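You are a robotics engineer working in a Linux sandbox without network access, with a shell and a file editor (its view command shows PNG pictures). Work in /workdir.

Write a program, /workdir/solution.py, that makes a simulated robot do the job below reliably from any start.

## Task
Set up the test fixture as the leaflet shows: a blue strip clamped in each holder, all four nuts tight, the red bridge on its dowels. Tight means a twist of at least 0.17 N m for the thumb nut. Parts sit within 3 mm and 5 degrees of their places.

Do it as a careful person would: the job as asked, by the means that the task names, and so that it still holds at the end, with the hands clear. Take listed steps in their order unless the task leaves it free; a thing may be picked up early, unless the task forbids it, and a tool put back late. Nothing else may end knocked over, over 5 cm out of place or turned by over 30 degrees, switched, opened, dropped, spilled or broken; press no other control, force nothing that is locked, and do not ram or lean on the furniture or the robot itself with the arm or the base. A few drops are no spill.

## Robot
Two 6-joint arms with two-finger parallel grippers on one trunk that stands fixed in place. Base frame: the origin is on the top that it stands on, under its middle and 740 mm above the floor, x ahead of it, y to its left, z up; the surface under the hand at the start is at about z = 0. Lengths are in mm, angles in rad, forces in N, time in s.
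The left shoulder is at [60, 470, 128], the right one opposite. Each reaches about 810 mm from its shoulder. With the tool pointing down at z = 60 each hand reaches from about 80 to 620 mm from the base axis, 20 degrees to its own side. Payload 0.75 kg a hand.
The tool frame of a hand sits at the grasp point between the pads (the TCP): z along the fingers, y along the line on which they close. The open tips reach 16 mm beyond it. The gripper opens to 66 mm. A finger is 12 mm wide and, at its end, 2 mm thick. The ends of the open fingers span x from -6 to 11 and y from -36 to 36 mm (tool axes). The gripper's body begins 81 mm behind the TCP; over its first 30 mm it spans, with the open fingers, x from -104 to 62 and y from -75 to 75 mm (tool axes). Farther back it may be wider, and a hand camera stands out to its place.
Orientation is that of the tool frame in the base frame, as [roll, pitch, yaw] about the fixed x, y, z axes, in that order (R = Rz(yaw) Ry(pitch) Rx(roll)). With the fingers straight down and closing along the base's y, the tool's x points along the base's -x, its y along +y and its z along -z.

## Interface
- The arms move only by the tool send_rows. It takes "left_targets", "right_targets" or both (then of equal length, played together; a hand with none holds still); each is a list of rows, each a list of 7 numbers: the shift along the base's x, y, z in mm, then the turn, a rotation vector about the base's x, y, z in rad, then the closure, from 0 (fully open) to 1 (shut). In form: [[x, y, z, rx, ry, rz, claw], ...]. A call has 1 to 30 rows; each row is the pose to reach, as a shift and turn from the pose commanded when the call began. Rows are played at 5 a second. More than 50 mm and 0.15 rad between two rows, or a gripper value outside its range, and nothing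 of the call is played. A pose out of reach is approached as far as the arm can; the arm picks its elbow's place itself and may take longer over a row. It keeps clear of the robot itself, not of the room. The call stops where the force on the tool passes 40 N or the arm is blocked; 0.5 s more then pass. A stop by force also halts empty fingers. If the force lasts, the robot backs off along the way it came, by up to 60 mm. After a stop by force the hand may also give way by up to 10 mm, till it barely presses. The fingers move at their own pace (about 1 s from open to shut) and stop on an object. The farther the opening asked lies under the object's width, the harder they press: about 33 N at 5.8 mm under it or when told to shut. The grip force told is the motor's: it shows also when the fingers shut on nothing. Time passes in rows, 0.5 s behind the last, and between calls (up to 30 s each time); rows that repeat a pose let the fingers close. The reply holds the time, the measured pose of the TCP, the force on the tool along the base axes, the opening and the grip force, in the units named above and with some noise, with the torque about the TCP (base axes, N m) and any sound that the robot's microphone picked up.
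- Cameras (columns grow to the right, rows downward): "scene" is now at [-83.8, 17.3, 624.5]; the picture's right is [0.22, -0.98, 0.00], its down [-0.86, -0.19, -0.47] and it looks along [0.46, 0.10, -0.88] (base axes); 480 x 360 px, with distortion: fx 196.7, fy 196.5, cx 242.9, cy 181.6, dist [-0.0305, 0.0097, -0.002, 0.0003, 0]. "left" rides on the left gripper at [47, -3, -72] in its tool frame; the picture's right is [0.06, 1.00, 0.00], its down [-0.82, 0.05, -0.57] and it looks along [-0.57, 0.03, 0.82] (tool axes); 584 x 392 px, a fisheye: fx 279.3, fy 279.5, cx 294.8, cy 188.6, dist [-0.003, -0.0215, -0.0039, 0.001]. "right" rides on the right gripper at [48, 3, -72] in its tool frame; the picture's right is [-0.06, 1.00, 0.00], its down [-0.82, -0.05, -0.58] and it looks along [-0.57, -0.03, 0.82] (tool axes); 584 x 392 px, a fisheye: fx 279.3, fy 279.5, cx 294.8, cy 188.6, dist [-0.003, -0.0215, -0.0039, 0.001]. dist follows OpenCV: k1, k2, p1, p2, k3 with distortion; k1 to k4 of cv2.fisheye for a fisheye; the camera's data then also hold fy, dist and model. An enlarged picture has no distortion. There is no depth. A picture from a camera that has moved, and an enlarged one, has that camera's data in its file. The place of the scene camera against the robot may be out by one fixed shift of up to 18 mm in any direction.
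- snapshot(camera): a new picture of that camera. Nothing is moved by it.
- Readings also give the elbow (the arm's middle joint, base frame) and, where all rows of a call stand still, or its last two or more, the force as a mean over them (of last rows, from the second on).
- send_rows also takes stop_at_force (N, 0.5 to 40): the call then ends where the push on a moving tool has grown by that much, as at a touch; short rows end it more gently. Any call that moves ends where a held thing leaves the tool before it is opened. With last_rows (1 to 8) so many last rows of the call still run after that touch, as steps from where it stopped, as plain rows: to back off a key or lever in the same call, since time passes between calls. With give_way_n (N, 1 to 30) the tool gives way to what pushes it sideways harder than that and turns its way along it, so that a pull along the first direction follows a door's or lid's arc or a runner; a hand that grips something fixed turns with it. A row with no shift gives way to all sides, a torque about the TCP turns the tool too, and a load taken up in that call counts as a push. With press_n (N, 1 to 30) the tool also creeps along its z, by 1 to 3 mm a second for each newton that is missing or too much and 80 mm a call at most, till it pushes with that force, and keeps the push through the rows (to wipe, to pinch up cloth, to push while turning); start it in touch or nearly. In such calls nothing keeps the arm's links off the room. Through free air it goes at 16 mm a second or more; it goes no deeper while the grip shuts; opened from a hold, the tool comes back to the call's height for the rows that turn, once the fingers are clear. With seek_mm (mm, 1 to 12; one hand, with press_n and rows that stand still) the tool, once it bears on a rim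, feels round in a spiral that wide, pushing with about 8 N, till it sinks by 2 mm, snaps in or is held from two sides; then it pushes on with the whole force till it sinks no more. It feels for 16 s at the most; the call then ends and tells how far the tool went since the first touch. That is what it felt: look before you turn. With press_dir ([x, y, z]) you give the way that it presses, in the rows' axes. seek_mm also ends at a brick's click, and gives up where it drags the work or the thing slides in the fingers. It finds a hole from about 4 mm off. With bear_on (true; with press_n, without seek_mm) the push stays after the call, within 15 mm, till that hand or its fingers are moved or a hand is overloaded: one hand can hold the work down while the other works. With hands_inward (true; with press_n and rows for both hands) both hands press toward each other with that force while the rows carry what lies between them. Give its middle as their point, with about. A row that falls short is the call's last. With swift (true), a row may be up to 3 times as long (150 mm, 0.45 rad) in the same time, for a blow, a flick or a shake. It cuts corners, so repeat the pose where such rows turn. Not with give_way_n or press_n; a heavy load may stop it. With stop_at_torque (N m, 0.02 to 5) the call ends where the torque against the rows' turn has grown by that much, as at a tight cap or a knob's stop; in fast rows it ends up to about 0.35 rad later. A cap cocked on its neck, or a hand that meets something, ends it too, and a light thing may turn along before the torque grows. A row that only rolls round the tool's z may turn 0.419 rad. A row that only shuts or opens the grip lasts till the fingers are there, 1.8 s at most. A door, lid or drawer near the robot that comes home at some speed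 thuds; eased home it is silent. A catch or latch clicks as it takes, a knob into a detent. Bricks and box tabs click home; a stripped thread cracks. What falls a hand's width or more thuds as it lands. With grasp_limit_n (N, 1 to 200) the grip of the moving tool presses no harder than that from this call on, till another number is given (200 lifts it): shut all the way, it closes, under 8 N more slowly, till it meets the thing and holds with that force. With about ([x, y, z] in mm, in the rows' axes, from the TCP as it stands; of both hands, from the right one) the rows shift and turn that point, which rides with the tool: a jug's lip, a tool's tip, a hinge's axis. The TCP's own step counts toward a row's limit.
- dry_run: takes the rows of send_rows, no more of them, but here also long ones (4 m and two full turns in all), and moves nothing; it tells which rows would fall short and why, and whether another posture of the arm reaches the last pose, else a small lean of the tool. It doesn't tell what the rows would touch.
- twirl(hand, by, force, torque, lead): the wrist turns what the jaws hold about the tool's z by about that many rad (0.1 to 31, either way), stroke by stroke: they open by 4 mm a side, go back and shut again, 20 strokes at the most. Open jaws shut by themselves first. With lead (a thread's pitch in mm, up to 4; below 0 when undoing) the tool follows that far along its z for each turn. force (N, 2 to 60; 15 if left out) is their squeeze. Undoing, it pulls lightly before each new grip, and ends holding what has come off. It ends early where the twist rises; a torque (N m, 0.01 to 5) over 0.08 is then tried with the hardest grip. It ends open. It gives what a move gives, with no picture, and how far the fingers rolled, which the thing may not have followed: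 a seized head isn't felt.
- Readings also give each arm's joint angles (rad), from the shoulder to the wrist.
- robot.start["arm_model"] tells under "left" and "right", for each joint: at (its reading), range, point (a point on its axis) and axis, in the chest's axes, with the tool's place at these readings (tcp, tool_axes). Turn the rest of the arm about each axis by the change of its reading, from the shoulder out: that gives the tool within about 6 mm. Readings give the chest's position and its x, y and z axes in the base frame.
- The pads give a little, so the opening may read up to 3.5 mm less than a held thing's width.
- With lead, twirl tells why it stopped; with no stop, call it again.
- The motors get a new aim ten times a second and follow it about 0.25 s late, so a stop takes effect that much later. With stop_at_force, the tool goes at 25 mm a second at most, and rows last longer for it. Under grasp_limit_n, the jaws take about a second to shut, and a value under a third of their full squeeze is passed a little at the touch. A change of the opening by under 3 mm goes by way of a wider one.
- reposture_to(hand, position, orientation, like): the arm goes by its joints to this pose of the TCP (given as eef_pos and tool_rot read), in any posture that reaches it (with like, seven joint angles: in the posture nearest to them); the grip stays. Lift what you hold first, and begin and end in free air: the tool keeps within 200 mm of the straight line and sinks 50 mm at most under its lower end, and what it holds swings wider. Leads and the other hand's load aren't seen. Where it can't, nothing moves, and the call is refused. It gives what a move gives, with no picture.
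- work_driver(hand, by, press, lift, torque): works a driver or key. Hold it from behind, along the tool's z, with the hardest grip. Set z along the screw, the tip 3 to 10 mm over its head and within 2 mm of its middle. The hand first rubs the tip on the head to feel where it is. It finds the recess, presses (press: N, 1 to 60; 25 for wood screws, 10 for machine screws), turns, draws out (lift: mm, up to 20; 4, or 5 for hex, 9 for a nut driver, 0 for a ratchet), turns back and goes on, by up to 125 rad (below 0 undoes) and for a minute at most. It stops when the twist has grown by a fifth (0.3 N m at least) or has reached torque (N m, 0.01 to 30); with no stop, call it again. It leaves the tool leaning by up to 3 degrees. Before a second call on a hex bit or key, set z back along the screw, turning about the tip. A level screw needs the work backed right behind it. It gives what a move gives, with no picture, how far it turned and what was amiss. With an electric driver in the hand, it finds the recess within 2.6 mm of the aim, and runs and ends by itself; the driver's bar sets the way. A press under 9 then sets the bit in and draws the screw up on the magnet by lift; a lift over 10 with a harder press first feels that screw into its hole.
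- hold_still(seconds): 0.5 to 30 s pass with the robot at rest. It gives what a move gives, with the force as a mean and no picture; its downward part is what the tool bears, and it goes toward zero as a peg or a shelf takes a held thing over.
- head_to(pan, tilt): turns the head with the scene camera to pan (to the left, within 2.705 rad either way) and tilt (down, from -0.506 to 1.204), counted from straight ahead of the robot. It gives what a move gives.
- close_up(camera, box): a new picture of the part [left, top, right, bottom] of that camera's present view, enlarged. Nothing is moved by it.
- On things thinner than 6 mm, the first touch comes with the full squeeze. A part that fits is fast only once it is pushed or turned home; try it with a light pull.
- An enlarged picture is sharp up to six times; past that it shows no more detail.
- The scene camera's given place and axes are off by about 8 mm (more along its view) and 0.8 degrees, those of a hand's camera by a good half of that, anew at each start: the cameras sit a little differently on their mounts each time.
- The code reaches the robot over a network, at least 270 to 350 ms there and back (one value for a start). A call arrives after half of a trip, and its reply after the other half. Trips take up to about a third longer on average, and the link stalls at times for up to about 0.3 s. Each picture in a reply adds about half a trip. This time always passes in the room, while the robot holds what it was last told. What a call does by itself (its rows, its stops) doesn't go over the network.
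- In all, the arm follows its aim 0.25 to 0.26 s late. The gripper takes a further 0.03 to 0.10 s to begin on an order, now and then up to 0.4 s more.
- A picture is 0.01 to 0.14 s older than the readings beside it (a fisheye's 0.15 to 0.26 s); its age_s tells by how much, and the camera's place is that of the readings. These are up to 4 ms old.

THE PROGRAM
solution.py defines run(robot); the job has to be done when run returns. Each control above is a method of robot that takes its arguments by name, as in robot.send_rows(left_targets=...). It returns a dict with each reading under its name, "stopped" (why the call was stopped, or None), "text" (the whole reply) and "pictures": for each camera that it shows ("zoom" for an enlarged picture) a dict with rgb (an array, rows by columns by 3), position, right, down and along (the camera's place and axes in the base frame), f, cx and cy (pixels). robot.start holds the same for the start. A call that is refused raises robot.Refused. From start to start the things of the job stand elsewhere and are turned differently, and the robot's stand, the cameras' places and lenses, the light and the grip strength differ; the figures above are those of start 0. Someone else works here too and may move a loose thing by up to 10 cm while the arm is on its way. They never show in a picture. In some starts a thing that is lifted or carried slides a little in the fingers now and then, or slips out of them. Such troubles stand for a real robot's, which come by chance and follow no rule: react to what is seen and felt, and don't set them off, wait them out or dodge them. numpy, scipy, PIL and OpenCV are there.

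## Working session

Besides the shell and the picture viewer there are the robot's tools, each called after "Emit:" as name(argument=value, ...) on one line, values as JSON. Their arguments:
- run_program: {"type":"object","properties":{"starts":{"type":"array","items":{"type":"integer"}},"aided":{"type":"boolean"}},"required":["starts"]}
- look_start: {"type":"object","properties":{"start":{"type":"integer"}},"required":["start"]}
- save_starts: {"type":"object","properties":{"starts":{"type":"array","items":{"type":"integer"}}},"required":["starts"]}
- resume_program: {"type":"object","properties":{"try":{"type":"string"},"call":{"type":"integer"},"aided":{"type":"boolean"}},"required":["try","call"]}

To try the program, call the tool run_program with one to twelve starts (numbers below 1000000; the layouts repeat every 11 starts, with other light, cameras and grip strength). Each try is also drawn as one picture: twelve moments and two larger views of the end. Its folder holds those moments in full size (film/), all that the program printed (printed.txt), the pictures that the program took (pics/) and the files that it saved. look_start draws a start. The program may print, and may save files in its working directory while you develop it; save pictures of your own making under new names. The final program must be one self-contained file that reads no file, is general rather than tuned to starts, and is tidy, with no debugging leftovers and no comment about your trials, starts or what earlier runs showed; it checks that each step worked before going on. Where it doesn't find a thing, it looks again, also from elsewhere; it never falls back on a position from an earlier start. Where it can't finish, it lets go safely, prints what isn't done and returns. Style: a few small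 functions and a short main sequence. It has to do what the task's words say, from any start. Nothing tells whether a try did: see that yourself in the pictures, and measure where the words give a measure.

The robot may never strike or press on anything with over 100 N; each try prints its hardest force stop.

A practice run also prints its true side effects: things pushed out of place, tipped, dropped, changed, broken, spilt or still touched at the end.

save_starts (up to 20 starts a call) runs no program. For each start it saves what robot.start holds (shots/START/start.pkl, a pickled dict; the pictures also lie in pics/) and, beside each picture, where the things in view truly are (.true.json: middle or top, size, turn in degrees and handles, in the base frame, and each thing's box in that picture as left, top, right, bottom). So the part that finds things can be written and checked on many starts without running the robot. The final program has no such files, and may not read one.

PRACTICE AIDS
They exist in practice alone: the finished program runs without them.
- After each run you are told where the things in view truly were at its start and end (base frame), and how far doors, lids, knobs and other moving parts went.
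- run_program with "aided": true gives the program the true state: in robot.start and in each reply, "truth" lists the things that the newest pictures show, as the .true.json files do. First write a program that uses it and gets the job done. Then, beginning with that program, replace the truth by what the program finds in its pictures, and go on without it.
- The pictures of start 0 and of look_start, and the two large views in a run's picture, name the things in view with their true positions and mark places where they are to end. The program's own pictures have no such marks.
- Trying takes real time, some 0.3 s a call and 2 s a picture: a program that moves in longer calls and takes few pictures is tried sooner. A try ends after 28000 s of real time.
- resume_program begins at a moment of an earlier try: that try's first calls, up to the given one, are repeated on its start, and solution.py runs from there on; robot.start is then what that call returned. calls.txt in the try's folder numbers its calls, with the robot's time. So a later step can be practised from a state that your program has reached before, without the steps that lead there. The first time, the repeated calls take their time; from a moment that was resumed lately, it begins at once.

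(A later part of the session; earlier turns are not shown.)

```bash
cd /workdir && ls && wc -l src/*.py && cat build.sh && cp -r src src_v5 && cat src/a_vision.py
```

```text
build.sh
exp
pics
runs
shots
solution.py
src
src_v1
src_v2
src_v3
src_v4
start0
tmp
tools
  326 src/a_vision.py
  217 src/b_arm.py
  435 src/c_job.py
   73 src/z_dev.py
 1051 total
#!/bin/bash
cd /workdir
if [ "$1" = final ]; then cat src/a_vision.py src/b_arm.py src/c_job.py > solution.py; else cat src/a_vision.py src/b_arm.py src/c_job.py src/z_dev.py $1 > solution.py; fi
cat src/a_vision.py src/b_arm.py src/c_job.py > tools/sol.py
python3 -c "import solution"
"""Sets up the test fixture: holders, strips, clamp discs, thumb nuts and bridge.

Every thing has a wire model that is fitted to the edges in a picture. The bolted-down
base plate serves as the reference by which the cameras and the arms are calibrated.
Poses are 4 x 4 matrices, in mm. A part's origin is under its middle, x along its length.
"""
from contextlib import contextmanager, suppress
from dataclasses import dataclass
from itertools import product

import cv2
import numpy as np
from numpy.linalg import inv, norm, solve
from scipy.spatial.transform import Rotation

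# ---------------------------------------------------------------- poses

SIGNS = (1, -1)
DOWN = np.diag([-1.0, 1, -1, 1])


def pose(shift=(0, 0, 0), turn=(0, 0, 0)):
    T = np.eye(4)
    T[:3, :3], T[:3, 3] = Rotation.from_rotvec(turn).as_matrix(), shift
    return T


def pose6(x):
    return pose(x[:3], x[3:])


def vector6(T):
    return np.r_[T[:3, 3], Rotation.from_matrix(T[:3, :3]).as_rotvec()]


def offset(A, B):
    """Shift and turn, in base axes, that take pose B to pose A."""
    return np.r_[A[:3, 3] - B[:3, 3], vector6(A @ inv(B))[3:]]


def upright(place, yaw=0.0):
    return pose(place, (0, 0, yaw))


def raised(T, by):
    return pose((0, 0, by)) @ T


def yaw_of(T):
    return np.arctan2(T[1, 0], T[0, 0])


def level(T):
    return upright(T[:3, 3], yaw_of(T))


def apart(A, B):
    return norm(A[:2, 3] - B[:2, 3])


def apply(T, points):
    return np.asarray(points) @ T[:3, :3].T + T[:3, 3]


def unit(v):
    return v / (norm(v, axis=-1, keepdims=True) + 1e-12)


def doubt(mm, rad):
    """Covariance of a pose."""
    return np.diag(np.r_[np.ones(3) * mm, np.ones(3) * rad] ** 2)


# ---------------------------------------------------------------- models

class Solid:
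    """A convex body between two polygons, with points sampled along its edges."""

    def __init__(self, low, high, hole=False):
        n = len(low)
        after = np.roll(np.arange(n), -1)
        anchors = np.vstack([low, low[0], high[0]])
        normals = unit(np.vstack([np.cross(high[after] - low, high - low[after]), [[0, 0, 1]] * 2]))
        normals *= np.sign(((anchors - (low + high).mean(0) / 2) * normals).sum(1))[:, None]
        self.hole, self.normals, self.levels = hole, normals, (normals * anchors).sum(1)
        edges = [(high[i], high[after[i]], i, n + 1, False) for i in range(n)]
        if not hole:
            edges += [(low[i], low[after[i]], i, n, False) for i in range(n)]
            edges += [(low[i], high[i], i, (i - 1) % n, n > 4) for i in range(n)]
        rows = []
        for a, b, *faces in edges:
            count = max(1, int(norm(b - a) / 1.5))
            rows += [[*(a + (b - a) * (k + .5) / count), *(b - a) / count, *faces] for k in range(count)]
        rows = np.array(rows)
        self.samples, self.faces, self.round = rows[:, :6], rows[:, 6:8].astype(int), rows[:, 8] > 0

    def facing(self, eye):
        """The samples (point, step along the edge) that are turned to the eye."""
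        front = (self.normals @ eye > self.levels)[self.faces]
        outer = np.where(self.round, front[:, 0] != front[:, 1], front.any(1))
        return self.samples[front[:, 1] if self.hole else outer]

    def hides(self, eye, points, margin):
        slope = (points - eye) @ self.normals.T + 1e-9
        t = (self.levels + margin - self.normals @ eye) / slope
        return np.where(slope < 0, t, 0).max(1) < np.where(slope > 0, t, 1).min(1).clip(max=1)


def prism(outline, z0, z1, hole=False):
    return Solid(*(np.c_[outline, np.full(len(outline), z)] for z in (z0, z1)), hole)


def rectangle(x0, x1, y0, y1):
    return np.array([[x0, y0], [x1, y0], [x1, y1], [x0, y1]], float)


def block(x, y, z0, z1, length, width):
    return prism(rectangle(x - length / 2, x + length / 2, y - width / 2, y + width / 2), z0, z1)


def rod(x, y, z0, z1, diameter, hole=False):
    n = 20 if diameter < 14 else 60
    angles = np.arange(n) * 2 * np.pi / n
    radius = diameter / 2 / np.cos(np.pi / n)
    return prism(np.c_[x + radius * np.cos(angles), y + radius * np.sin(angles)], z0, z1, hole)


def finger_tips(gap, back=30):
    """The last `back` mm of both fingers, in the tool frame."""
    def section(s, h):
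        inner, outer = gap / 2 + .1 + .099 * h, gap / 2 + 1.96 + .447 * h
        return np.c_[rectangle(-1.4 - .361 * h, 8.4 + .197 * h, s * inner, s * outer), np.full(4, 16 - h)]
    return [Solid(section(s, back), section(s, 0)) for s in SIGNS]


def whole_fingers(gap):
    return finger_tips(gap, 60) + [block(0, s * (gap / 2 + 21), -55, -38, 54, 32) for s in SIGNS]


PLATE_TOP = 14
RIB_TOP = 17.2  # of a holder, where the strip lies
PADS = ((52, 22), (-58, 44))  # y and top of the low and of the high pad
STUDS = [(50 * s, y, z) for y, z in PADS for s in SIGNS]


@dataclass
class Hold:
    """A way to pinch a part: its width there, the place of the fingertips and the hand's yaw."""
    width: float
    place: tuple
    yaw: float = 0
    firm: bool = True  # else it only serves to drag the part into the open


@dataclass(eq=False)
class Kind:
    name: str
    solids: list
    top: float           # height of the face by which it is recognised
    holds: tuple = ()
    round: bool = False
    entry: float = 0     # height over its seat at which it meets its studs, pins or dowels
    rests_at: float = 0  # usual height of what it is laid out on
    span: float = 0      # from its middle to the farthest hole or end that has to fit
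    tint: tuple = None   # weights of red, green and blue that make it stand out
    least: float = .5    # score from which a fit is believed


PLATE = Kind("base plate", top=PLATE_TOP, solids=(
    [block(0, 0, 0, PLATE_TOP, 169.4, 235.3)]
    + [block(0, y, PLATE_TOP, z - .2, 123.1, 33.1) for y, z in PADS]
    + [rod(x, y, z, z + 32.8, 5.7) for x, y, z in STUDS]
    + [rod(x, y, z + 32.8, z + 38.7, 4.8) for x, y, z in STUDS]
    + [rod(0, PADS[0][0] + 31 * s, PLATE_TOP, 28.6, 5.6) for s in SIGNS]))
HOLDER = Kind("strip holder", top=19.8, entry=39.5, span=50, least=.47, solids=(
    [block(50.3 * s, 0, 0, 19.8, 23.1, 35.8) for s in SIGNS]
    + [block(0, 0, 0, 10, 77.4, 35.8), block(0, 0, 10, 17.1, 77.4, 14)]
    + [rod(50 * s, 0, 0, 19.8, 7.4, hole=True) for s in SIGNS]
    + [rod(24 * s, 12.05 * t, 10, 21.1, 4) for s in SIGNS for t in SIGNS]),
    holds=(Hold(36, (0, 0, 3.5)), Hold(52, (0, 15, 13), np.pi / 2, firm=False)))
STRIP = Kind("strip", top=2.3, entry=5, rests_at=20, span=33, tint=(-1, 0, 1), least=.78,
             solids=[block(0, 0, 0, 2.3, 75.9, 18.9)], holds=(Hold(19, (0, 0, -2.5)),))
DISC = Kind("clamp disc", top=9, round=True, entry=19.5, rests_at=4, holds=(Hold(34, (0, 0, 3)),),
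            solids=[rod(0, 0, .3, 9, 33.6), rod(0, 0, 0, 9, 8.85, hole=True)])
NUT = Kind("thumb nut", top=15, round=True, entry=6, rests_at=4, holds=(Hold(24, (0, 0, 3.5)),),
           solids=[rod(0, 0, 2.8, 15, 24.2), rod(0, 0, 0, 15, 6.25, hole=True)])
BRIDGE = Kind("bridge", top=45, entry=15, span=31, tint=(1, -1, 0), least=.6, solids=(
    [block(0, 0, 36.4, 45, 77.8, 25.9), rod(0, 0, 0, 45, 10, hole=True)]
    + [rod(31 * s, 0, .2, 36.4, 15.7) for s in SIGNS]), holds=(Hold(26, (0, 0, 35)),))


# ---------------------------------------------------------------- seeing

def edge_map(rgb, tint=None):
    """Edge strength (0 to 1) times cosine and sine of twice the angle of the edge's normal."""
    image = cv2.GaussianBlur(rgb.astype(np.float32), (0, 0), .8) + 40
    if tint:
        image = np.dstack([.5 * (image @ tint) / cv2.GaussianBlur(image.mean(2), (0, 0), 8)] * 3)
    else:
        image = np.log(image)
    z = ((cv2.Scharr(image, -1, 1, 0) + 1j * cv2.Scharr(image, -1, 0, 1)) ** 2).mean(2) / 32 ** 2
    z *= cv2.dilate(image.mean(2), np.ones((9, 9))) > .02
    z /= cv2.dilate(abs(z), np.ones((5, 5))) + .015 ** 2
    return np.dstack([z.real, z.imag]).astype(np.float32)


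def doubled(normals):
    return np.c_[normals[:, 0] ** 2 - normals[:, 1] ** 2, 2 * normals[:, 0] * normals[:, 1]]


def correlate(image, template):
    return cv2.filter2D(image.astype(np.float32), -1, template, borderType=cv2.BORDER_CONSTANT)


@dataclass
class Fit:
    pose: np.ndarray
    cov: np.ndarray
    score: float  # share of the visible outline that lies on edges
    size: float   # pixels of visible outline


class View:
    """An enlarged picture and its camera's pose. A body is a pair (solids, pose)."""

    def __init__(self, picture):
        self.rgb, self.f, self.centre = picture["rgb"], picture["f"], (picture["cx"], picture["cy"])
        axes = Rotation.from_matrix(np.c_[picture["right"], picture["down"], picture["along"]])
        self.camera = pose(picture["position"], axes.as_rotvec())
        self.edges, self.fingers = None, []

    def pixels(self, T, points):
        p = apply(inv(self.camera) @ T, points)
        return self.f * p[..., :2] / np.maximum(p[..., 2:], 1) + self.centre

    def inside(self, uv):
        return ((uv > 3) & (uv < np.array(self.rgb.shape[1::-1]) - 4)).all(-1)

    def response(self, uv, normals, blur=0):
        edges = cv2.GaussianBlur(self.edges, (0, 0), blur) if blur else self.edges
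        return (cv2.remap(edges, uv.astype(np.float32), None, cv2.INTER_LINEAR) * doubled(normals)).sum(-1)

    def outline(self, bodies, T, cover):
        """Visible edge samples of bodies that are given in the frame T; cover may hide them."""
        eye, seen = self.camera[:3, 3], []
        for solids, B in bodies:
            samples = np.vstack([solid.facing(apply(inv(T @ B), eye)) for solid in solids])
            seen.append(np.c_[apply(B, samples[:, :3]), samples[:, 3:] @ B[:3, :3].T])
        seen = np.vstack(seen)
        seen = seen[self.inside(self.pixels(T, seen[:, :3]))]
        for solids, B, margin in [(s, T @ B, -.15) for s, B in bodies] + [(s, B, .4) for s, B in cover]:
            local = apply(inv(B), eye), apply(inv(B) @ T, seen[:, :3])
            seen = seen[~np.any([solid.hides(*local, margin) for solid in solids if not solid.hole], 0)]
        return seen

    def project(self, T, samples):
        """Pixels, normals and weights of samples, and how they move along the normals with T."""
        points = samples[:, :3]
        uv = self.pixels(T, points)
        along = self.pixels(T, points + samples[:, 3:]) - uv
        normals = unit(along[:, ::-1] * [1, -1])
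        slopes = [((self.pixels(T @ pose6(d), points) - uv) * normals).sum(1) / 1e-4 for d in np.eye(6) * 1e-4]
        return uv, normals, np.minimum(norm(along, axis=1) / 3, 1), np.stack(slopes, 1)

    def search(self, samples, T, cov):
        """A rough correction of T: random trials that narrow in on ever sharper edge maps."""
        rng, samples = np.random.default_rng(0), samples[::max(1, len(samples) // 300)]
        _, normals, weights, _ = self.project(T, samples)
        trials = rng.multivariate_normal(np.zeros(6), cov, 1500)
        for blur in (6, 5, 4, 3, 3, 2, 2, 1.5):
            turned = samples[:, :3] @ Rotation.from_rotvec(-trials[:, 3:]).as_matrix()
            uv = self.pixels(T, turned + trials[:, None, :3])
            best = trials[np.argsort(-self.response(uv, normals, blur).clip(0, .8 / blur) @ weights)[:50]]
            noise = rng.multivariate_normal(np.zeros(6), .3 * np.cov(best.T) + 1e-4 * blur * cov, 1500)
            trials = np.vstack([best, np.repeat(best, 30, 0) + noise * rng.uniform(0, 1.3, (1500, 1))])
        return best[0]

    def refine(self, bodies, guess, cov, cover, x):
        """Pulls the outline onto the nearest edges, beginning with the correction x of the guess."""
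        for reach in (3, 2, 1.4, 1, 1):
            T = guess @ pose6(x)
            samples = self.outline(bodies, T, cover)
            if len(samples) < 20:
                return Fit(guess, cov, 0, 0)
            uv, normals, weights, J = self.project(T, samples)
            steps = np.arange(-4 * reach, 4 * reach + .1, .5)[:, None]
            strength, dx = self.response(uv + steps[..., None] * normals, normals).clip(0) ** 2, np.zeros(6)
            for _ in range(15):
                pull = strength * np.exp(-.5 * ((steps - J @ dx) / reach) ** 2) + 1e-12
                trust = weights * pull.sum(0) / (pull.sum(0) + 1) / reach ** 2
                info = J.T @ (J * trust[:, None]) + inv(cov)
                dx = solve(info, J.T @ (trust * (pull * steps).sum(0) / pull.sum(0)) - solve(cov, x))
            x = vector6(pose6(x) @ pose6(dx))
        return Fit(guess @ pose6(x), inv(info), trust.sum() / weights.sum() / .68, 3 * weights.sum())

    def fit(self, bodies, guess, cov, cover=(), tint=None):
        """The pose near the guess at which the bodies' outline best matches the picture."""
        self.edges, cover = edge_map(self.rgb, tint), [*cover, *self.fingers]
        samples = self.outline(bodies, guess, cover)
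        starts = [np.zeros(6)] + ([self.search(samples, guess, cov)] if len(samples) >= 20 else [])
        return max((self.refine(bodies, guess, cov, cover, x) for x in starts), key=lambda fit: fit.score)

    def fit_part(self, kind, guess, cov, cover=()):
        return self.fit([(kind.solids, np.eye(4))], guess, cov, cover, kind.tint)

    def candidates(self, kind, middle, half, count=6):
        """Upright poses at which the picture, seen as from above, is most like the part's top."""
        x, y = np.meshgrid(*(np.arange(-half, half + 1) + m for m in middle[:2]))
        uv = self.pixels(np.eye(4), np.dstack([x, y, np.full(x.shape, middle[2] + kind.top)]))
        plan = cv2.remap(self.rgb, uv.astype(np.float32), None, cv2.INTER_LINEAR, borderMode=cv2.BORDER_REPLICATE)
        edges = cv2.GaussianBlur(edge_map(plan, kind.tint) * self.inside(uv)[..., None], (0, 0), 1)
        rim = np.vstack([solid.samples for solid in kind.solids])
        rim = rim[(abs(rim[:, 2] - kind.top) < .1) & (rim[:, 5] == 0)]
        size = int(norm(rim[:, :2], axis=1).max()) + 2
        yaws, matches = [0] if kind.round else np.arange(-np.pi / 2, np.pi / 2, 3 / size), []
        for yaw in yaws:
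            turn, template = upright((0, 0, 0), yaw), np.zeros((2 * size + 1, 2 * size + 1, 2), np.float32)
            u, v, _ = np.round(apply(turn, rim[:, :3]) + size).astype(int).T
            np.add.at(template, (v, u), -doubled(unit(apply(turn, rim[:, 3:]))) / len(rim))
            matches.append(correlate(edges[..., 0], template[..., 0]) + correlate(edges[..., 1], template[..., 1]))
        best, found = np.max(matches, 0), []
        while len(found) < count and best.max() > .2:
            v, u = np.unravel_index(best.argmax(), best.shape)
            found.append(upright((x[v, u], y[v, u], middle[2]), yaws[np.argmax([m[v, u] for m in matches])]))
            cv2.circle(best, (int(u), int(v)), 12, 0, -1)
        return found
```

```bash
cd /workdir && cat src/b_arm.py
```

```text
# ---------------------------------------------------------------- the arms

JOINTS = [0, 1, 3, 4, 5, 6]
OPENING = 66
FINGERTIP = 16  # beyond the tool's origin
WRIST = (0, 0, -200)
HAND_BOX = [110, 0, 480, 260]


class Trouble(Exception):
    """A step did not work."""


class Arm:
    """One arm, moved in true poses: it learns by how much its readings and its camera's mount are off."""

    def __init__(self, robot, side):
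        self.robot, self.side, self.sign = robot, side, 1 if side == "left" else -1
        self.reply, self.opening = robot.start, OPENING
        model, chest = robot.start["arm_model"][side], robot.start["chest position"]
        self.zero, self.axes = np.array(model["at"])[JOINTS], unit(np.array(model["axis"])[JOINTS])
        self.points = np.array(model["point"])[JOINTS] + chest
        self.tool = pose(np.add(model["tcp"], chest), Rotation.from_matrix(model["tool_axes"]).inv().as_rotvec())
        self.roll_axis = self.reading()[:3, 2]  # as commanded, that is without the sag
        self.given_mount, self.calibrated = None, False
        self.errors = np.zeros(15)  # of the six joints, the camera's mount and the place of the base
        self.cov = np.diag(np.repeat([.007, .04, 4, .008, 16, 1], [3, 3, 3, 3, 2, 1]) ** 2)

    def read(self, name):
        return np.array(self.reply[f"{self.side}_{name}"])

    def reading(self):
        return pose(self.read("eef_pos"), Rotation.from_euler("xyz", self.read("tool_rot")).as_rotvec())

    def chain(self, angles):
        """The tool's pose and its Jacobian."""
        T, axes, points = np.eye(4), [], []
        for axis, point, turn in zip(self.axes, self.points, angles - self.zero):
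            axes.append(T[:3, :3] @ axis)
            points.append(apply(T, point))
            T = T @ pose(point, axis * turn) @ pose(-point)
        T = T @ self.tool
        return T, np.c_[np.cross(axes, T[:3, 3] - points), axes].T

    def correction(self, angles, errors):
        """What takes a pose as read to the true one."""
        return pose(errors[12:]) @ self.chain(angles + errors[:6])[0] @ inv(self.chain(angles)[0])

    def true_pose(self, errors=None):
        errors = self.errors if errors is None else errors
        return self.correction(self.read("joint angles")[JOINTS], errors) @ self.reading()

    def reading_for(self, goal):
        angles = self.read("joint angles")[JOINTS]
        for _ in range(25):
            now, J = self.chain(angles + self.errors[:6])
            step = solve(J, offset(goal, pose(self.errors[12:]) @ now))
            angles = angles + step * .3 / max(.3, abs(step).max())
        return inv(self.correction(angles, self.errors)) @ goal

    def outward(self, T):
        """The level direction away from the shoulder."""
        return unit((T[:3, 3] - self.points[1]) * (1, 1, 0))

    def heading(self, T):
        return np.arctan2(*self.outward(T)[1::-1])

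    def stretch(self, T):
        return norm(apply(T, WRIST) - self.points[1])

    # Seeing

    def mount(self, errors):
        return self.given_mount @ pose6(errors[6:12])

    def locate(self, view):
        view.camera = self.true_pose() @ self.mount(self.errors)
        view.fingers = [(whole_fingers(self.read("finger_gap")), self.true_pose())]

    def look(self):
        view = View(self.robot.close_up(camera=self.side, box=HAND_BOX)["pictures"]["zoom"])
        self.given_mount = inv(self.reading()) @ view.camera
        self.locate(view)
        return view

    def learn(self, view, bodies, predict, cover):
        """A Kalman step from bodies whose pose before the camera should be predict(errors)."""
        self.cov[:6, :6] += np.diag(np.repeat([.0007, .0015], 3) ** 2)
        expected = predict(self.errors)
        H = np.stack([vector6(inv(expected) @ predict(self.errors + d)) / 1e-5 for d in np.eye(15) * 1e-5], 1)
        spread = H @ self.cov @ H.T
        fit = view.fit(bodies, view.camera @ expected, 1.5 * spread + doubt(.7, .003), cover)
        if fit.score < .33:
            return False
        gain = self.cov @ H.T @ inv(spread + 4 * fit.cov)
        self.errors = self.errors + gain @ vector6(inv(view.camera @ expected) @ fit.pose)
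        self.cov = self.cov - gain @ (spread + 4 * fit.cov) @ gain.T
        return True

    def learn_mount(self, view):
        view.fingers = []
        self.learn(view, [(finger_tips(OPENING), np.eye(4))], lambda errors: inv(self.mount(errors)), ())
        self.locate(view)

    def learn_place(self, view, bench, cover=()):
        def plate(errors):
            return inv(self.true_pose(errors) @ self.mount(errors)) @ bench.plate
        seen = self.learn(view, [(solids, inv(bench.plate) @ T) for solids, T in bench.fixture()], plate, cover)
        self.locate(view)
        return seen

    # Moving

    def rows_to(self, goal, step):
        """Rows along a straight line; the yaw never passes through facing away from the bench's middle."""
        inward = upright((0, 0, 0), -self.sign * np.pi / 2)
        start, end = self.reading(), self.reading_for(goal)
        a, b = (Rotation.from_matrix((inward.T @ T @ DOWN)[:3, :3]).as_euler("xyz") for T in (start, end))
        shift = end[:3, 3] - start[:3, 3]
        count = int(min(28, max(norm(shift) / step, norm(b - a) / .13))) + 1
        rows = []
        for share in np.arange(1, count + 1) / count:
            turned = inward @ pose(turn=Rotation.from_euler("xyz", a + share * (b - a)).as_rotvec()) @ DOWN
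            rows.append([*(share * shift), *offset(turned, start)[3:]])
        return rows

    def targets(self, rows):
        claw = 1 - self.opening / OPENING
        return {f"{self.side}_targets": [[float(v) for v in (*row, claw)] for row in rows]}

    def command(self, control, **arguments):
        try:
            self.reply = control(**arguments)
        except self.robot.Refused as refusal:
            raise Trouble(refusal) from None

    def send(self, rows, **options):
        """Plays rows and tells whether a twist stopped them. Any other stop is trouble."""
        self.command(self.robot.send_rows, **self.targets([*rows, rows[-1]]), **options)
        stop = self.reply["stopped"]
        self.roll_axis = self.reading()[:3, 2] if stop else apply(pose(turn=rows[-1][3:]), self.roll_axis)
        if stop and "torque" not in stop:
            raise Trouble(stop)
        return bool(stop)

    def move(self, goal, step=25):
        self.send(self.rows_to(goal, step))
        if "out of reach" in self.reply["text"] and norm(offset(goal, self.true_pose())[:3]) > 20:
            raise Trouble("the hand does not get there")

    def reposture(self, goal):
        """Commands a pose outright, so that the roll axis is known exactly."""
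        aim = self.reading_for(goal)
        self.command(self.robot.reposture_to, hand=self.side, like=self.read("joint angles").tolist(),
                     position=aim[:3, 3].tolist(),
                     orientation=Rotation.from_matrix(aim[:3, :3]).as_euler("xyz").tolist())
        self.roll_axis = aim[:3, 2]

    def sway(self, dx, dy, down=0, yaw=0):
        """A row that takes the fingertips sideways by the wrist alone, as it sticks less than the elbow."""
        lever = -self.reading()[:3, :3] @ WRIST
        tilt = np.array([dy, -dx, 0]) / (FINGERTIP - lever[2])
        return np.r_[np.cross(tilt, lever) - (0, 0, down), tilt + (0, 0, yaw)]

    def grip(self, opening):
        self.opening = opening
        self.send([np.zeros(6)])

    def open_for(self, width):
        self.grip(min(width + 14, 60))

    def rolled(self):
        """The last joint's angle, counted about the tool's z."""
        return self.read("joint angles")[-1] * (self.axes[-1] @ self.tool[:3, 2])

    def roll(self, opening, angle, **options):
        """Sets the jaws, then turns the last joint alone to that angle."""
        self.opening, by = opening, angle - self.rolled()
        turns = np.linspace(0, by, int(abs(by) / .39) + 2)
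        return self.send([(0, 0, 0, *(self.roll_axis * turn)) for turn in turns], **options)

    def reaches(self, goal, margin):
        """Whether the hand can go down to the goal, with that margin towards the shoulder."""
        if self.stretch(goal) > 565:
            return False
        nearer = pose(-margin * self.outward(goal)) @ goal
        path = *self.route(goal, 130), raised(goal, -15), raised(nearer, -15), raised(nearer, 100)
        rows = [self.rows_to(T, 50)[-1] for T in path]
        return "short" not in self.robot.dry_run(**self.targets(rows))["text"]

    def rise(self, height):
        """Goes straight up, or if that fails, aslant towards the middle of the arm's reach."""
        for aside in (0, 0, 25, 25, 0):
            now = self.true_pose()
            if now[2, 3] > height - 8:
                return
            slant = aside * np.sign(400 - self.stretch(now)) * self.outward(now)
            self.send(self.rows_to(raised(pose(slant) @ now, height - now[2, 3] + 8), step=15))
        raise Trouble("the hand does not get up")

    def route(self, goal, height):
        """Waypoints over the fixture and round the camera's mast."""
        a, b = (raised(T, max(0, height - T[2, 3])) for T in (self.true_pose(), goal))
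        ahead = [pose((140 - T[0, 3], 0, 0)) @ T for T in (a, b) if T[0, 3] < 50 and abs(T[1, 3]) < 220]
        return [*ahead, b] if norm(a[:2, 3] - b[:2, 3]) > 40 else [b]

    def travel(self, goal, height=130):
        self.rise(height)
        for waypoint in self.route(goal, height):
            self.move(waypoint)
        if goal[2, 3] < height:
            self.move(goal, step=12)

    def park(self):
        self.travel(upright((260, 400 * self.sign, 220), -.4 * self.sign) @ DOWN)
```

```bash
cd /workdir && sed -n 1,420p src/c_job.py
```

```text
# ---------------------------------------------------------------- the bench

WORK_DEPTH = 215  # before and behind the plate's middle; what seems to lie farther is printed on the leaflet
NUT_RUN = 6  # from the start of the thread down to the disc
SEATS = {HOLDER: [pose((0, y, z)) for y, z in PADS],
         STRIP: [pose((0, y, z + RIB_TOP)) for y, z in PADS],
         DISC: [pose((x, y, z + 19.8)) for x, y, z in STUDS],
         NUT: [pose((x, y, z + 28.8 + NUT_RUN)) for x, y, z in STUDS],
         BRIDGE: [upright((0, PADS[0][0], PLATE_TOP), np.pi / 2)]}


class Bench:
    """Where the base plate is, what is built on it so far, and where loose parts were last seen."""

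    def __init__(self, robot):
        self.robot, self.camera, self.plate = robot, None, None
        self.arms, self.at_work = [Arm(robot, side) for side in ("right", "left")], None
        self.built, self.loose = {kind: [] for kind in SEATS}, {kind: [] for kind in SEATS}
        self.missed = []  # places at which no part could be picked up

    def fixture(self):
        return [(PLATE.solids, self.plate)] + [(kind.solids, T) for kind in SEATS for T in self.built[kind]]

    def look(self, middle, half):
        scene = View(self.robot.start["pictures"]["scene"])
        corners = scene.pixels(np.eye(4), np.c_[rectangle(-half, half, -half, half) + middle[:2], np.zeros(4)])
        corners = corners.clip(0, np.array(scene.rgb.shape[1::-1]) - 1)
        box = np.r_[corners.min(0), corners.max(0)].tolist()
        view = View(self.robot.close_up(camera="scene", box=box)["pictures"]["zoom"])
        if self.camera is not None:
            view.camera = self.camera
        return view

    def find_plate(self):
        for middle in ((150, 0), (200, 220), (200, -220)):
            for guess in self.look(middle, 200).candidates(PLATE, (*middle, 0), 200, count=2):
                view = self.look(guess[:2, 3], 130)
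                fit = max((view.fit_part(PLATE, guess @ upright((0, 0, 0), yaw), doubt((5, 5, 12), .015))
                           for yaw in (0, np.pi)), key=lambda f: f.score)
                if fit.score > .55:
                    self.plate = upright((*fit.pose[:2, 3], 0), yaw_of(fit.pose))
                    self.camera = self.plate @ inv(fit.pose) @ view.camera
                    return
        raise Trouble("the base plate is not to be seen")

    def possible(self, T):
        """Whether a part can lie there: near enough, and sunk neither in the bench nor in the plate."""
        x, y, z = apply(inv(self.plate), T[:3, 3])
        on_plate = abs(x) < 80 and abs(y) < 112
        return abs(x) < WORK_DEPTH and z > (PLATE_TOP - 7 if on_plate else -11)

    def find(self, view, kind, middle, half, tilt, known=()):
        """Poses of further loose parts of this kind that a view shows at about the height of the middle."""
        found, known = [], [*known, *self.built[kind]]
        for guess in view.candidates(kind, middle, half):
            if all(apart(guess, T) > 18 for T in found + known):
                sight = np.r_[6 * unit(apply(inv(guess), view.camera[:3, 3])), 0, 0, 0]
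                fit = view.fit_part(kind, guess, doubt(2, (tilt, tilt, .04)) + np.outer(sight, sight), self.fixture())
                new = all(apart(fit.pose, T) > 18 for T in found + known)
                if new and fit.score > kind.least and self.possible(fit.pose):
                    found.append(fit.pose)
        return found

    def lookouts(self, kind):
        """Views, each with a place and a tilt to search: the usual ones first, then those of the hand cameras."""
        self.clear()
        for s in SIGNS:
            yield self.look((120, 250 * s), 210), (120, 250 * s, kind.rests_at), .01
        view = self.look(self.plate[:2, 3], 160)
        for height in (12, 40, 65):
            yield view, (*self.plate[:2, 3], height), .1
        for s in SIGNS:
            for x, y, yaw in ((130, 210, 1.5), (30, 130, 1.5), (60, 200, .3), (200, 250, 0)):
                place = upright((x, y * s, 190), -yaw * s)
                arm = self.arm_for(place)
                with suppress(Trouble):
                    arm.travel(place @ DOWN)
                view = arm.look()
                for height in (2, 18, 42, 64):
                    yield view, (x, y * s, height), .1

    def survey(self, kind, needed):
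        self.loose[kind] = loose = []
        for view, middle, tilt in self.lookouts(kind):
            loose += self.find(view, kind, middle, 250, tilt, loose)
            if sum(self.misses(T) < 2 for T in loose) >= needed:
                break
        if not loose:
            raise Trouble(f"no {kind.name} is to be seen")

    def next_pair(self, kind):
        """The farthest free seat and the nearest part, which leaves the near seats for the awkward parts."""
        seats = [self.plate @ seat for seat in SEATS[kind]]
        free = [seat for seat in seats if all(apart(seat, T) > 1 for T in self.built[kind])]
        if len(self.loose[kind]) < len(free):
            self.survey(kind, len(free))
        seat = max(free, key=lambda seat: max(apart(seat, T) for T in self.loose[kind]))
        self.loose[kind].sort(key=lambda T: (self.misses(T), apart(T, seat)))
        return self.loose[kind].pop(0), seat

    def misses(self, T):
        return sum(apart(T, missed) < 15 for missed in self.missed)

    def clear(self):
        if self.at_work:
            self.at_work.park()
        self.at_work = None

    def arm_for(self, T, other=False):
        """The arm on that side of the plate (or the other one), calibrated and with the bench to itself."""
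        arm = self.arms[int(T[1, 3] > self.plate[1, 3]) ^ other]
        if arm is not self.at_work:
            self.clear()
        self.at_work = arm
        if not arm.calibrated:
            self.calibrate(arm)
        return arm

    def calibrate(self, arm):
        seen = 0
        arm.grip(OPENING)
        for shift, yaw in (((45, 50, 175), .7), ((60, 40, 160), 2.2), ((25, 30, 150), 0)):
            arm.travel(upright(self.plate[:3, 3] + np.multiply(shift, (1, arm.sign, 1)), -yaw * arm.sign) @ DOWN)
            view = arm.look()
            arm.learn_mount(view)
            seen += arm.learn_place(view, self)
        arm.calibrated = seen >= 2
        if not arm.calibrated:
            raise Trouble(f"the {arm.side} camera does not make out the fixture")


# ---------------------------------------------------------------- the steps

def misfit(kind, T, goal):
    """How far the part's holes or ends are from those of the goal at the most: sideways, and in height."""
    ends = [(kind.span * s, 0, 0) for s in SIGNS]
    errors = apply(T, ends) - apply(goal, ends)
    return norm(errors[:, :2], axis=1).max(), abs(errors[:, 2]).max()


def facing(kind, T, yaw):
    """The same part's pose, counted with the yaw nearest to the given one."""
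    turn = yaw - yaw_of(T)
    return T @ upright((0, 0, 0), turn if kind.round else np.pi * round(turn / np.pi))


@dataclass
class Grasp:
    arm: Arm
    kind: Kind
    width: float
    held: np.ndarray    # the part's pose in the tool frame
    source: np.ndarray
    seat: np.ndarray

    def part(self):
        return self.arm.true_pose() @ self.held

    def hand(self, T, over=0):
        """The pose of the tool that holds the part so high over T."""
        return raised(T @ inv(self.held), over)

    def holds(self):
        return self.arm.opening == 0 and abs(self.arm.read("finger_gap") - self.width) < 4.5


def choose_grasp(arm, kind, part, seat, variant):
    """The least leaning grasp that the arm can take both where the part lies and where it is to go, if any."""
    def reachable(T):
        heading = arm.heading(T)
        yaws = heading + arm.sign * np.roll([0, .6, 1.2, -.6], -variant) if kind.round else [heading / 2]
        turned = (facing(kind, T, yaw - hold.yaw) for yaw in yaws)
        return next((P for P in turned if arm.reaches(P @ hand, margin)), None)

    for margin, hold in product((12, 0), kind.holds):
        arm.open_for(hold.width)
        goal = seat if hold.firm else pose(60 * arm.outward(part)) @ level(part)
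        for lean in (0, -.25, .2, -.4, .35, .5):
            tips = raised(upright(hold.place, hold.yaw), 4 * abs(lean))
            hand = tips @ pose(turn=(0, lean, 0)) @ DOWN @ pose((-3, 0, -FINGERTIP))
            if (end := reachable(goal)) is not None and (start := reachable(level(part))) is not None:
                return Grasp(arm, kind, hold.width, inv(hand), start, end)
    return None


def step_down(grasp, goal, down, gain):
    """Goes down by so much and steers towards the goal. Returns the height over it."""
    dx, dy, _, _, _, yaw = gain * offset(goal, grasp.part())
    row = grasp.arm.sway(*np.clip((dx, dy), -3, 3), down, np.clip(yaw, -.1, .1))
    grasp.arm.send([row / 2, row])
    if grasp.arm.opening == 0 and not grasp.holds():
        raise Trouble(f"the {grasp.kind.name} has slipped")
    return offset(grasp.part(), goal)[2]


def bears(arm, heights):
    """Whether the hand, which has come down by way of these heights, now bears on something."""
    push = arm.read("contact_force")[2]
    return push > 18 or (push > 8 and (heights[-1] < 5.5 or heights[-3] - heights[-1] < 1))


def come_down(grasp, goal, within):
    """Comes onto the goal from above only, so that the big joints never have to turn back."""
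    heights = [np.inf, np.inf, offset(grasp.part(), goal)[2]]
    while len(heights) < 17 and not bears(grasp.arm, heights):
        if heights[-1] < within + .4 and misfit(grasp.kind, grasp.part(), goal)[0] < within:
            break
        heights.append(step_down(grasp, goal, np.clip(.8 * heights[-1], 0, 6), gain=.8))
    return heights[-1]


def lower(grasp, goal, steer_above):
    """Lowers the part until it bears on something, then eases off. Returns its height over the goal."""
    heights = [np.inf] * 7
    while len(heights) < 37:
        heights.append(step_down(grasp, goal, 3, gain=.6 * (heights[-1] > steer_above)))
        if bears(grasp.arm, heights) or heights[-7] - heights[-1] < 1.5 or heights[-1] < -2.5:
            break
    grasp.arm.send([grasp.arm.sway(0, 0, -6)])
    return heights[-1]


def take(grasp, part):
    if come_down(grasp, part, .8) > 5:
        raise Trouble(f"the fingers do not get round the {grasp.kind.name}")
    grasp.arm.grip(0)
    if not grasp.holds():
        raise Trouble(f"the fingers missed the {grasp.kind.name}")


def pick(bench, grasp):
    arm, kind = grasp.arm, grasp.kind
    arm.travel(grasp.hand(grasp.source, 70))
    for over in (30, 12):
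        view = arm.look()
        sightings = (T for up, tilt in ((0, .01), (-6, .1), (12, .1), (-18, .1))
                     for T in bench.find(view, kind, raised(grasp.source, up)[:3, 3], 100, tilt))
        part = next((T for T in sightings if apart(T, grasp.source) < 25), None)
        if part is None:
            raise Trouble(f"the {kind.name} is not where it was")
        grasp.source = level(facing(kind, part, yaw_of(grasp.source)))
        arm.move(grasp.hand(grasp.source, over), step=10)
    take(grasp, grasp.source)
    arm.send([arm.sway(*8 * arm.outward(part)[:2], down=-8)])  # a rising arm drifts towards its shoulder


def see_held(bench, grasp):
    """Measures where the hand is, how the part sits in it and, for a strip, where its holder has settled."""
    arm, kind = grasp.arm, grasp.kind
    view = arm.look()
    arm.learn_place(view, bench, [(kind.solids, grasp.part())])
    firm, slid = (view.fit_part(kind, grasp.part(), cov) for cov in (doubt(2, .03), doubt(3, .12)))
    fit = slid if slid.score > firm.score + .08 else firm
    if fit.score < kind.least:
        raise Trouble(f"the {kind.name} does not sit in the hand as it was taken")
    grasp.held = inv(arm.true_pose()) @ facing(kind, fit.pose, yaw_of(grasp.part()))
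    if kind is STRIP:
        play, cover = doubt((1, 1, .1), (.001, .001, .015)), [(kind.solids, fit.pose), (PLATE.solids, bench.plate)]
        grasp.seat = raised(view.fit_part(HOLDER, raised(grasp.seat, -RIB_TOP), play, cover).pose, RIB_TOP)


def carry(grasp, to, over):
    grasp.arm.travel(grasp.hand(to, over), height=112 + offset(grasp.hand(to), to)[2])


def place(bench, grasp):
    """Lowers the part onto its seat. If it comes down on a rim, it is lifted and aimed anew."""
    entry = grasp.kind.entry
    for _ in range(5):
        carry(grasp, grasp.seat, entry + 30)
        see_held(bench, grasp)
        grasp.arm.move(grasp.hand(grasp.seat, entry + 14), step=6)
        come_down(grasp, raised(grasp.seat, entry + 6), 1.5)
        see_held(bench, grasp)
        come_down(grasp, raised(grasp.seat, entry + 2), .6)
        if lower(grasp, grasp.seat, entry - 3) < entry / 2:
            return
    raise Trouble(f"the {grasp.kind.name} does not go down on its seat")


def shift(bench, grasp):
    """Moves a part a short way over the bench, so that it can then be taken properly."""
    try:
        pick(bench, grasp)
        grasp.arm.move(grasp.hand(grasp.seat, 20), step=6)
        lower(grasp, grasp.seat, np.inf)
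    finally:
        release(grasp)


def put_back(grasp):
    """Returns what is still in the hand to where it was taken from."""
    if grasp.holds():
        with suppress(Trouble):
            carry(grasp, grasp.source, 20)
    if grasp.holds():
        lower(grasp, grasp.source, 0)


def release(grasp):
    grasp.arm.open_for(grasp.width)
    grasp.arm.move(raised(grasp.arm.true_pose(), 55), step=8)


def inspect(bench, arm, kind, seat):
    """The pose of the part at a seat, or None, and whether it sits right."""
    view = arm.look()
    arm.learn_place(view, bench, [(kind.solids, seat)])
    fit = view.fit_part(kind, seat, doubt(2, .03), bench.fixture())
    sideways, height = misfit(kind, fit.pose, seat)
    if fit.score < kind.least:
        return None, False
    slope = 2 * kind.span * abs(fit.pose[2, 0])
    return fit.pose, sideways < 2.8 and height < 3 and slope < kind.entry / 4


def install(bench, kind):
    part, seat = bench.next_pair(kind)
    grasps = (choose_grasp(bench.arm_for(part, other), kind, part, seat, bench.misses(part)) for other in (False, True))
    grasp = next(filter(None, grasps), None)
    bench.missed.append(part)
    if not grasp:
        raise Trouble(f"the {kind.name} is out of reach")
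    if apart(grasp.seat, seat) > 1:
        shift(bench, grasp)
        raise Trouble(f"the {kind.name} cannot be taken as it lies")
    try:
        pick(bench, grasp)
        bench.missed.pop()
        place(bench, grasp)
    except Trouble:
        put_back(grasp)
        if apart(grasp.part(), seat) > 20:  # else it may have fallen into its place
            raise
    finally:
        release(grasp)
    part, seated = inspect(bench, grasp.arm, kind, seat)
    if not seated:
        bench.loose[kind] += [part] if part is not None else []
        raise Trouble(f"the {kind.name} does not sit in its place")
    bench.built[kind].append(seat)


LONG_STROKE, SHORT_STROKE = 2.7, 1.08
TIGHT = .17 + .07  # N m as read, that is with the wrist's friction


@contextmanager
def pinching(bench, arm, tight, stroke, ahead):
    """Pinches the nut on a stud, `ahead` along the tool's x, and gives the height that it has yet to go down."""
    middle = arm.sign * (stroke / 2 - 1.85)  # at a greater yaw the hand would meet the camera's mast
    nut = facing(NUT, raised(tight, NUT_RUN / 2), middle + stroke / 2)
    grasp = Grasp(arm, NUT, NUT.holds[0].width, inv(pose((ahead, 0, FINGERTIP + 6.5)) @ DOWN), nut, nut)
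    arm.open_for(grasp.width)
    arm.travel(grasp.hand(nut, 78))
    arm.reposture(grasp.hand(nut, 73))
    arm.move(grasp.hand(nut, 28), step=10)
    view = arm.look()
    arm.learn_place(view, bench, [(NUT.solids, nut)])
    fit = view.fit_part(NUT, nut, doubt((.5, .5, 4), .01), bench.fixture())
    if fit.score < NUT.least:
        raise Trouble("a thumb nut is not on its stud")
    nut = raised(nut, offset(fit.pose, nut)[2])
    try:
        arm.move(grasp.hand(nut, 12), step=6)
        take(grasp, nut)
        yield offset(nut, tight)[2]
    finally:
        release(grasp)


def run_down(bench, arm, tight):
    """Spins a nut that is still up, stroke by stroke, until it meets its disc."""
    with pinching(bench, arm, tight, LONG_STROKE, ahead=0) as height:
        start = arm.rolled()
        arm.send([arm.sway(0, 0, 3)])
        for _ in range(18):
            if height < 1.2 or arm.roll(0, start + LONG_STROKE, stop_at_torque=.13):
                return
            arm.roll(34, start)


def wring(bench, arm, tight):
    """Turns a nut on in small steps, as hard as the fingers can. Returns the twist that it has stood."""
    with pinching(bench, arm, tight, SHORT_STROKE, ahead=3):
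        start, twists = arm.reading(), []
        while len(twists) < 9 and apart(arm.reading(), start) < 5:
            arm.send([(0, 0, 0, *SHORT_STROKE / 9 * arm.roll_axis)] * 2)
            twists.append(-arm.read("wrist_torque") @ arm.roll_axis)
    return np.mean(sorted(twists)[-2:])


def tighten(bench, stud):
    """A nut counts as tight once it has stood the twist three times, as the readings are noisy."""
    tight = raised(bench.plate @ stud, -NUT_RUN)
    arm, twists = bench.arm_for(tight), []
    bench.built[NUT] = [T for T in bench.built[NUT] if apart(T, tight) > 1]
    run_down(bench, arm, tight)
    while sum(twist > TIGHT for twist in twists) < 3:
        if len(twists) == 8:
            raise Trouble("a thumb nut does not get tight")
        twists.append(wring(bench, arm, tight))
    if not inspect(bench, arm, NUT, tight)[1]:
        raise Trouble("a thumb nut is not down on its disc")
    bench.built[NUT].append(tight)


def persist(step, *arguments, tries=9):
    for _ in range(tries - 1):
        with suppress(Trouble):
            return step(*arguments)
    return step(*arguments)


def fitting(*kinds):
    return [(f"fit a {kind.name}", install, kind) for kind in kinds for _ in SEATS[kind]]
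```

```bash
cd /workdir && sed -n '421,$p' src/c_job.py; cat src/z_dev.py; cat tools/resume.py
```

```text
def run(robot):
    bench = Bench(robot)
    todo = (fitting(HOLDER, STRIP, DISC, NUT)
            + [("tighten a thumb nut", tighten, stud) for stud in SEATS[NUT]]
            + fitting(BRIDGE))
    try:
        persist(bench.find_plate, tries=2)
        while todo:
            _, step, what = todo[0]
            persist(step, bench, what)
            todo.pop(0)
    except Trouble as trouble:
        print(f"Stopped: {trouble}. Not done:", ", ".join(name for name, *_ in todo))
    with suppress(Trouble):
        persist(bench.clear, tries=3)


# ---- development wrapper
import pickle as _pk, time as _time, sys as _sys
np.set_printoptions(precision=2, suppress=True, linewidth=200)
_run, _fit, _N, _LOG, _ARMS, _T = run, View.fit, [0], [], {}, [0]
_DEG = np.array([1, 1, 1, 57.3, 57.3, 57.3])
_ainit = Arm.__init__
def _ai(self, robot, side):
    _ainit(self, robot, side); _ARMS[side] = self
Arm.__init__ = _ai
def _tinit(self, *a):
    Exception.__init__(self, *a); print(f"TROUBLE #{_N[0]}", *a)
Trouble.__init__ = _tinit
def _dfit(self, bodies, guess, cov, cover=(), tint=None):
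    f = _fit(self, bodies, guess, cov, cover, tint)
    name = next((k.name for k in (PLATE, HOLDER, STRIP, DISC, NUT, BRIDGE) if k.solids is bodies[0][0]), "fingers")
    who = _sys._getframe(2).f_code.co_name
    print(f"      fit {who} {name} score {f.score:.2f} size {f.size:.0f} d", offset(f.pose, guess) * _DEG, "at", f.pose[:3, 3])
    if not hasattr(self, "_im"):
        self._im, self._k, self._n = cv2.resize(self.rgb[..., ::-1], None, fx=1.5, fy=1.5, interpolation=cv2.INTER_CUBIC), 0, _N[0]
    P = self.outline(bodies, f.pose, [*cover, *self.fingers])[:, :3]
    for u in np.round((self.pixels(f.pose, P) + .5) * 1.5 - .5).astype(int):
        self._im[u[1], u[0]] = [(0, 0, 255), (0, 255, 0), (255, 0, 255), (255, 255, 0)][self._k % 4]
    self._k += 1
    cv2.imwrite(f"fit_{self._n:04d}.jpg", self._im, [cv2.IMWRITE_JPEG_QUALITY, 93])
    _LOG.append(dict(call="fit", n=self._n, name=name, camera=self.camera.copy(), guess=guess, cov=cov, fit=vars(f), who=who))
    return f
View.fit = _dfit
def _state(b):
    return dict(camera=b.camera, plate=b.plate, at_work=b.at_work and b.at_work.side, missed=list(b.missed),
                built={k.name: list(v) for k, v in b.built.items()}, loose={k.name: list(v) for k, v in b.loose.items()},
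                arms=[{k: getattr(a, k) for k in ("opening", "roll_axis", "given_mount", "calibrated", "errors")} | dict(cov=a.cov.copy()) for a in b.arms])
def _wrap_step(f):
    def g(bench, what):
        print(f"===== #{_N[0]} t{_T[0]:.0f} {f.__name__}", what.name if isinstance(what, Kind) else what[:3, 3])
        _LOG.append(dict(call="state", n=_N[0], state=_state(bench)))
        return f(bench, what)
    return g
install, tighten = _wrap_step(install), _wrap_step(tighten)
def _wrap_motion(f):
    def g(grasp, *a):
        n = _N[0]; r = f(grasp, *a)
        print(f"  > {f.__name__} {_N[0] - n} calls", offset(grasp.part(), a[0] if a else grasp.seat) * _DEG)
        return r
    return g
come_down, lower = map(_wrap_motion, (come_down, lower))
class _Spy:
    def __init__(s, r): s._r, s.start, s.Refused = r, r.start, r.Refused
    def __getattr__(s, name):
        def call(**k):
            r = getattr(s._r, name)(**k); _N[0] += 1; _T[0] = r.get("time", _T[0])
            _LOG.append(dict(call=name, n=_N[0], args=k, reply=r))
            side = next((x for x in ("left", "right") if x + "_targets" in k or k.get("hand") == x), None)
            fr = _sys._getframe(1)
            while fr.f_code.co_name in ("command", "send"): fr = fr.f_back
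            who = fr.f_code.co_name
            if name == "dry_run": print(f"  #{_N[0]} dry", r["text"][:200])
            elif side:
                a = _ARMS[side]; a.reply = r; T = a.true_pose()
                print(f"  #{_N[0]} t{r['time']:.0f} {who} {side[0]}", np.array(k.get(side + "_targets", [[0] * 3])[-1][:3]).round(1), "->", T[:3, 3].round(1), Rotation.from_matrix((T @ DOWN)[:3, :3]).as_euler("xyz", degrees=True).round(1), "F", r[side + "_contact_force"], r[side + "_wrist_torque"][2], "gap", r[side + "_finger_gap"], r["stopped"] or "", *[l for l in r["text"].split("\n") if not l.startswith(("left_", "right_", "left joints", "right joints", "chest", "head", "time", "stop"))])
            else: print(f"  #{_N[0]} {name} {k.get('camera')}")
            return r
        return call
def run(robot):
    try:
        _run(_Spy(robot))
    except Exception:
        import traceback; traceback.print_exc(file=_sys.stdout)
    finally:
        _pk.dump(dict(start=robot.start, log=_LOG), open("log.pkl", "wb"))
        print("END", _N[0], "calls", _time.process_time(), "s cpu")
        print(" " * 2500)
"""resume.py run n 'python body using bench' : builds a solution.py that goes on from a logged state"""
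import pickle, sys, base64, subprocess, zlib
run, n, body = sys.argv[1], int(sys.argv[2]), sys.argv[3]
if body.endswith('.py'): body = open(body).read()
D = pickle.load(open(f'runs/{run}/log.pkl', 'rb'))
state = [e for e in D['log'] if e['call'] == 'state' and e['n'] <= n][-1]['state']
last = [e for e in D['log'] if 'reply' in e and e['n'] <= n and 'left_eef_pos' in e['reply'] and e['call'] not in ('close_up','dry_run')][-1]['reply']
last = {k: v for k, v in last.items() if k != 'pictures'}
start = dict(D['start']); sc = dict(start['pictures']['scene']); sc['rgb'] = sc['rgb'] * 0; start['pictures'] = {'scene': sc}
blob = base64.b64encode(zlib.compress(pickle.dumps((state, last, start)))).decode()
open('/tmp/res.py', 'w').write(f'''
import base64 as _b, zlib as _z
def _run(robot):
    state, last, robot.start = _pk.loads(_z.decompress(_b.b64decode("{blob}")))
    bench = Bench(robot)
    bench.camera, bench.plate, bench.missed = state["camera"], state["plate"], state["missed"]
    for k in SEATS: bench.built[k], bench.loose[k] = state["built"][k.name], []
    for a, s in zip(bench.arms, state["arms"]):
        vars(a).update(s); a.reply = last
        if a.side == state["at_work"]: bench.at_work = a
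''' + ''.join('    ' + l + '\n' for l in body.split('\n')))
subprocess.run(['./build.sh', '/tmp/res.py'])
```

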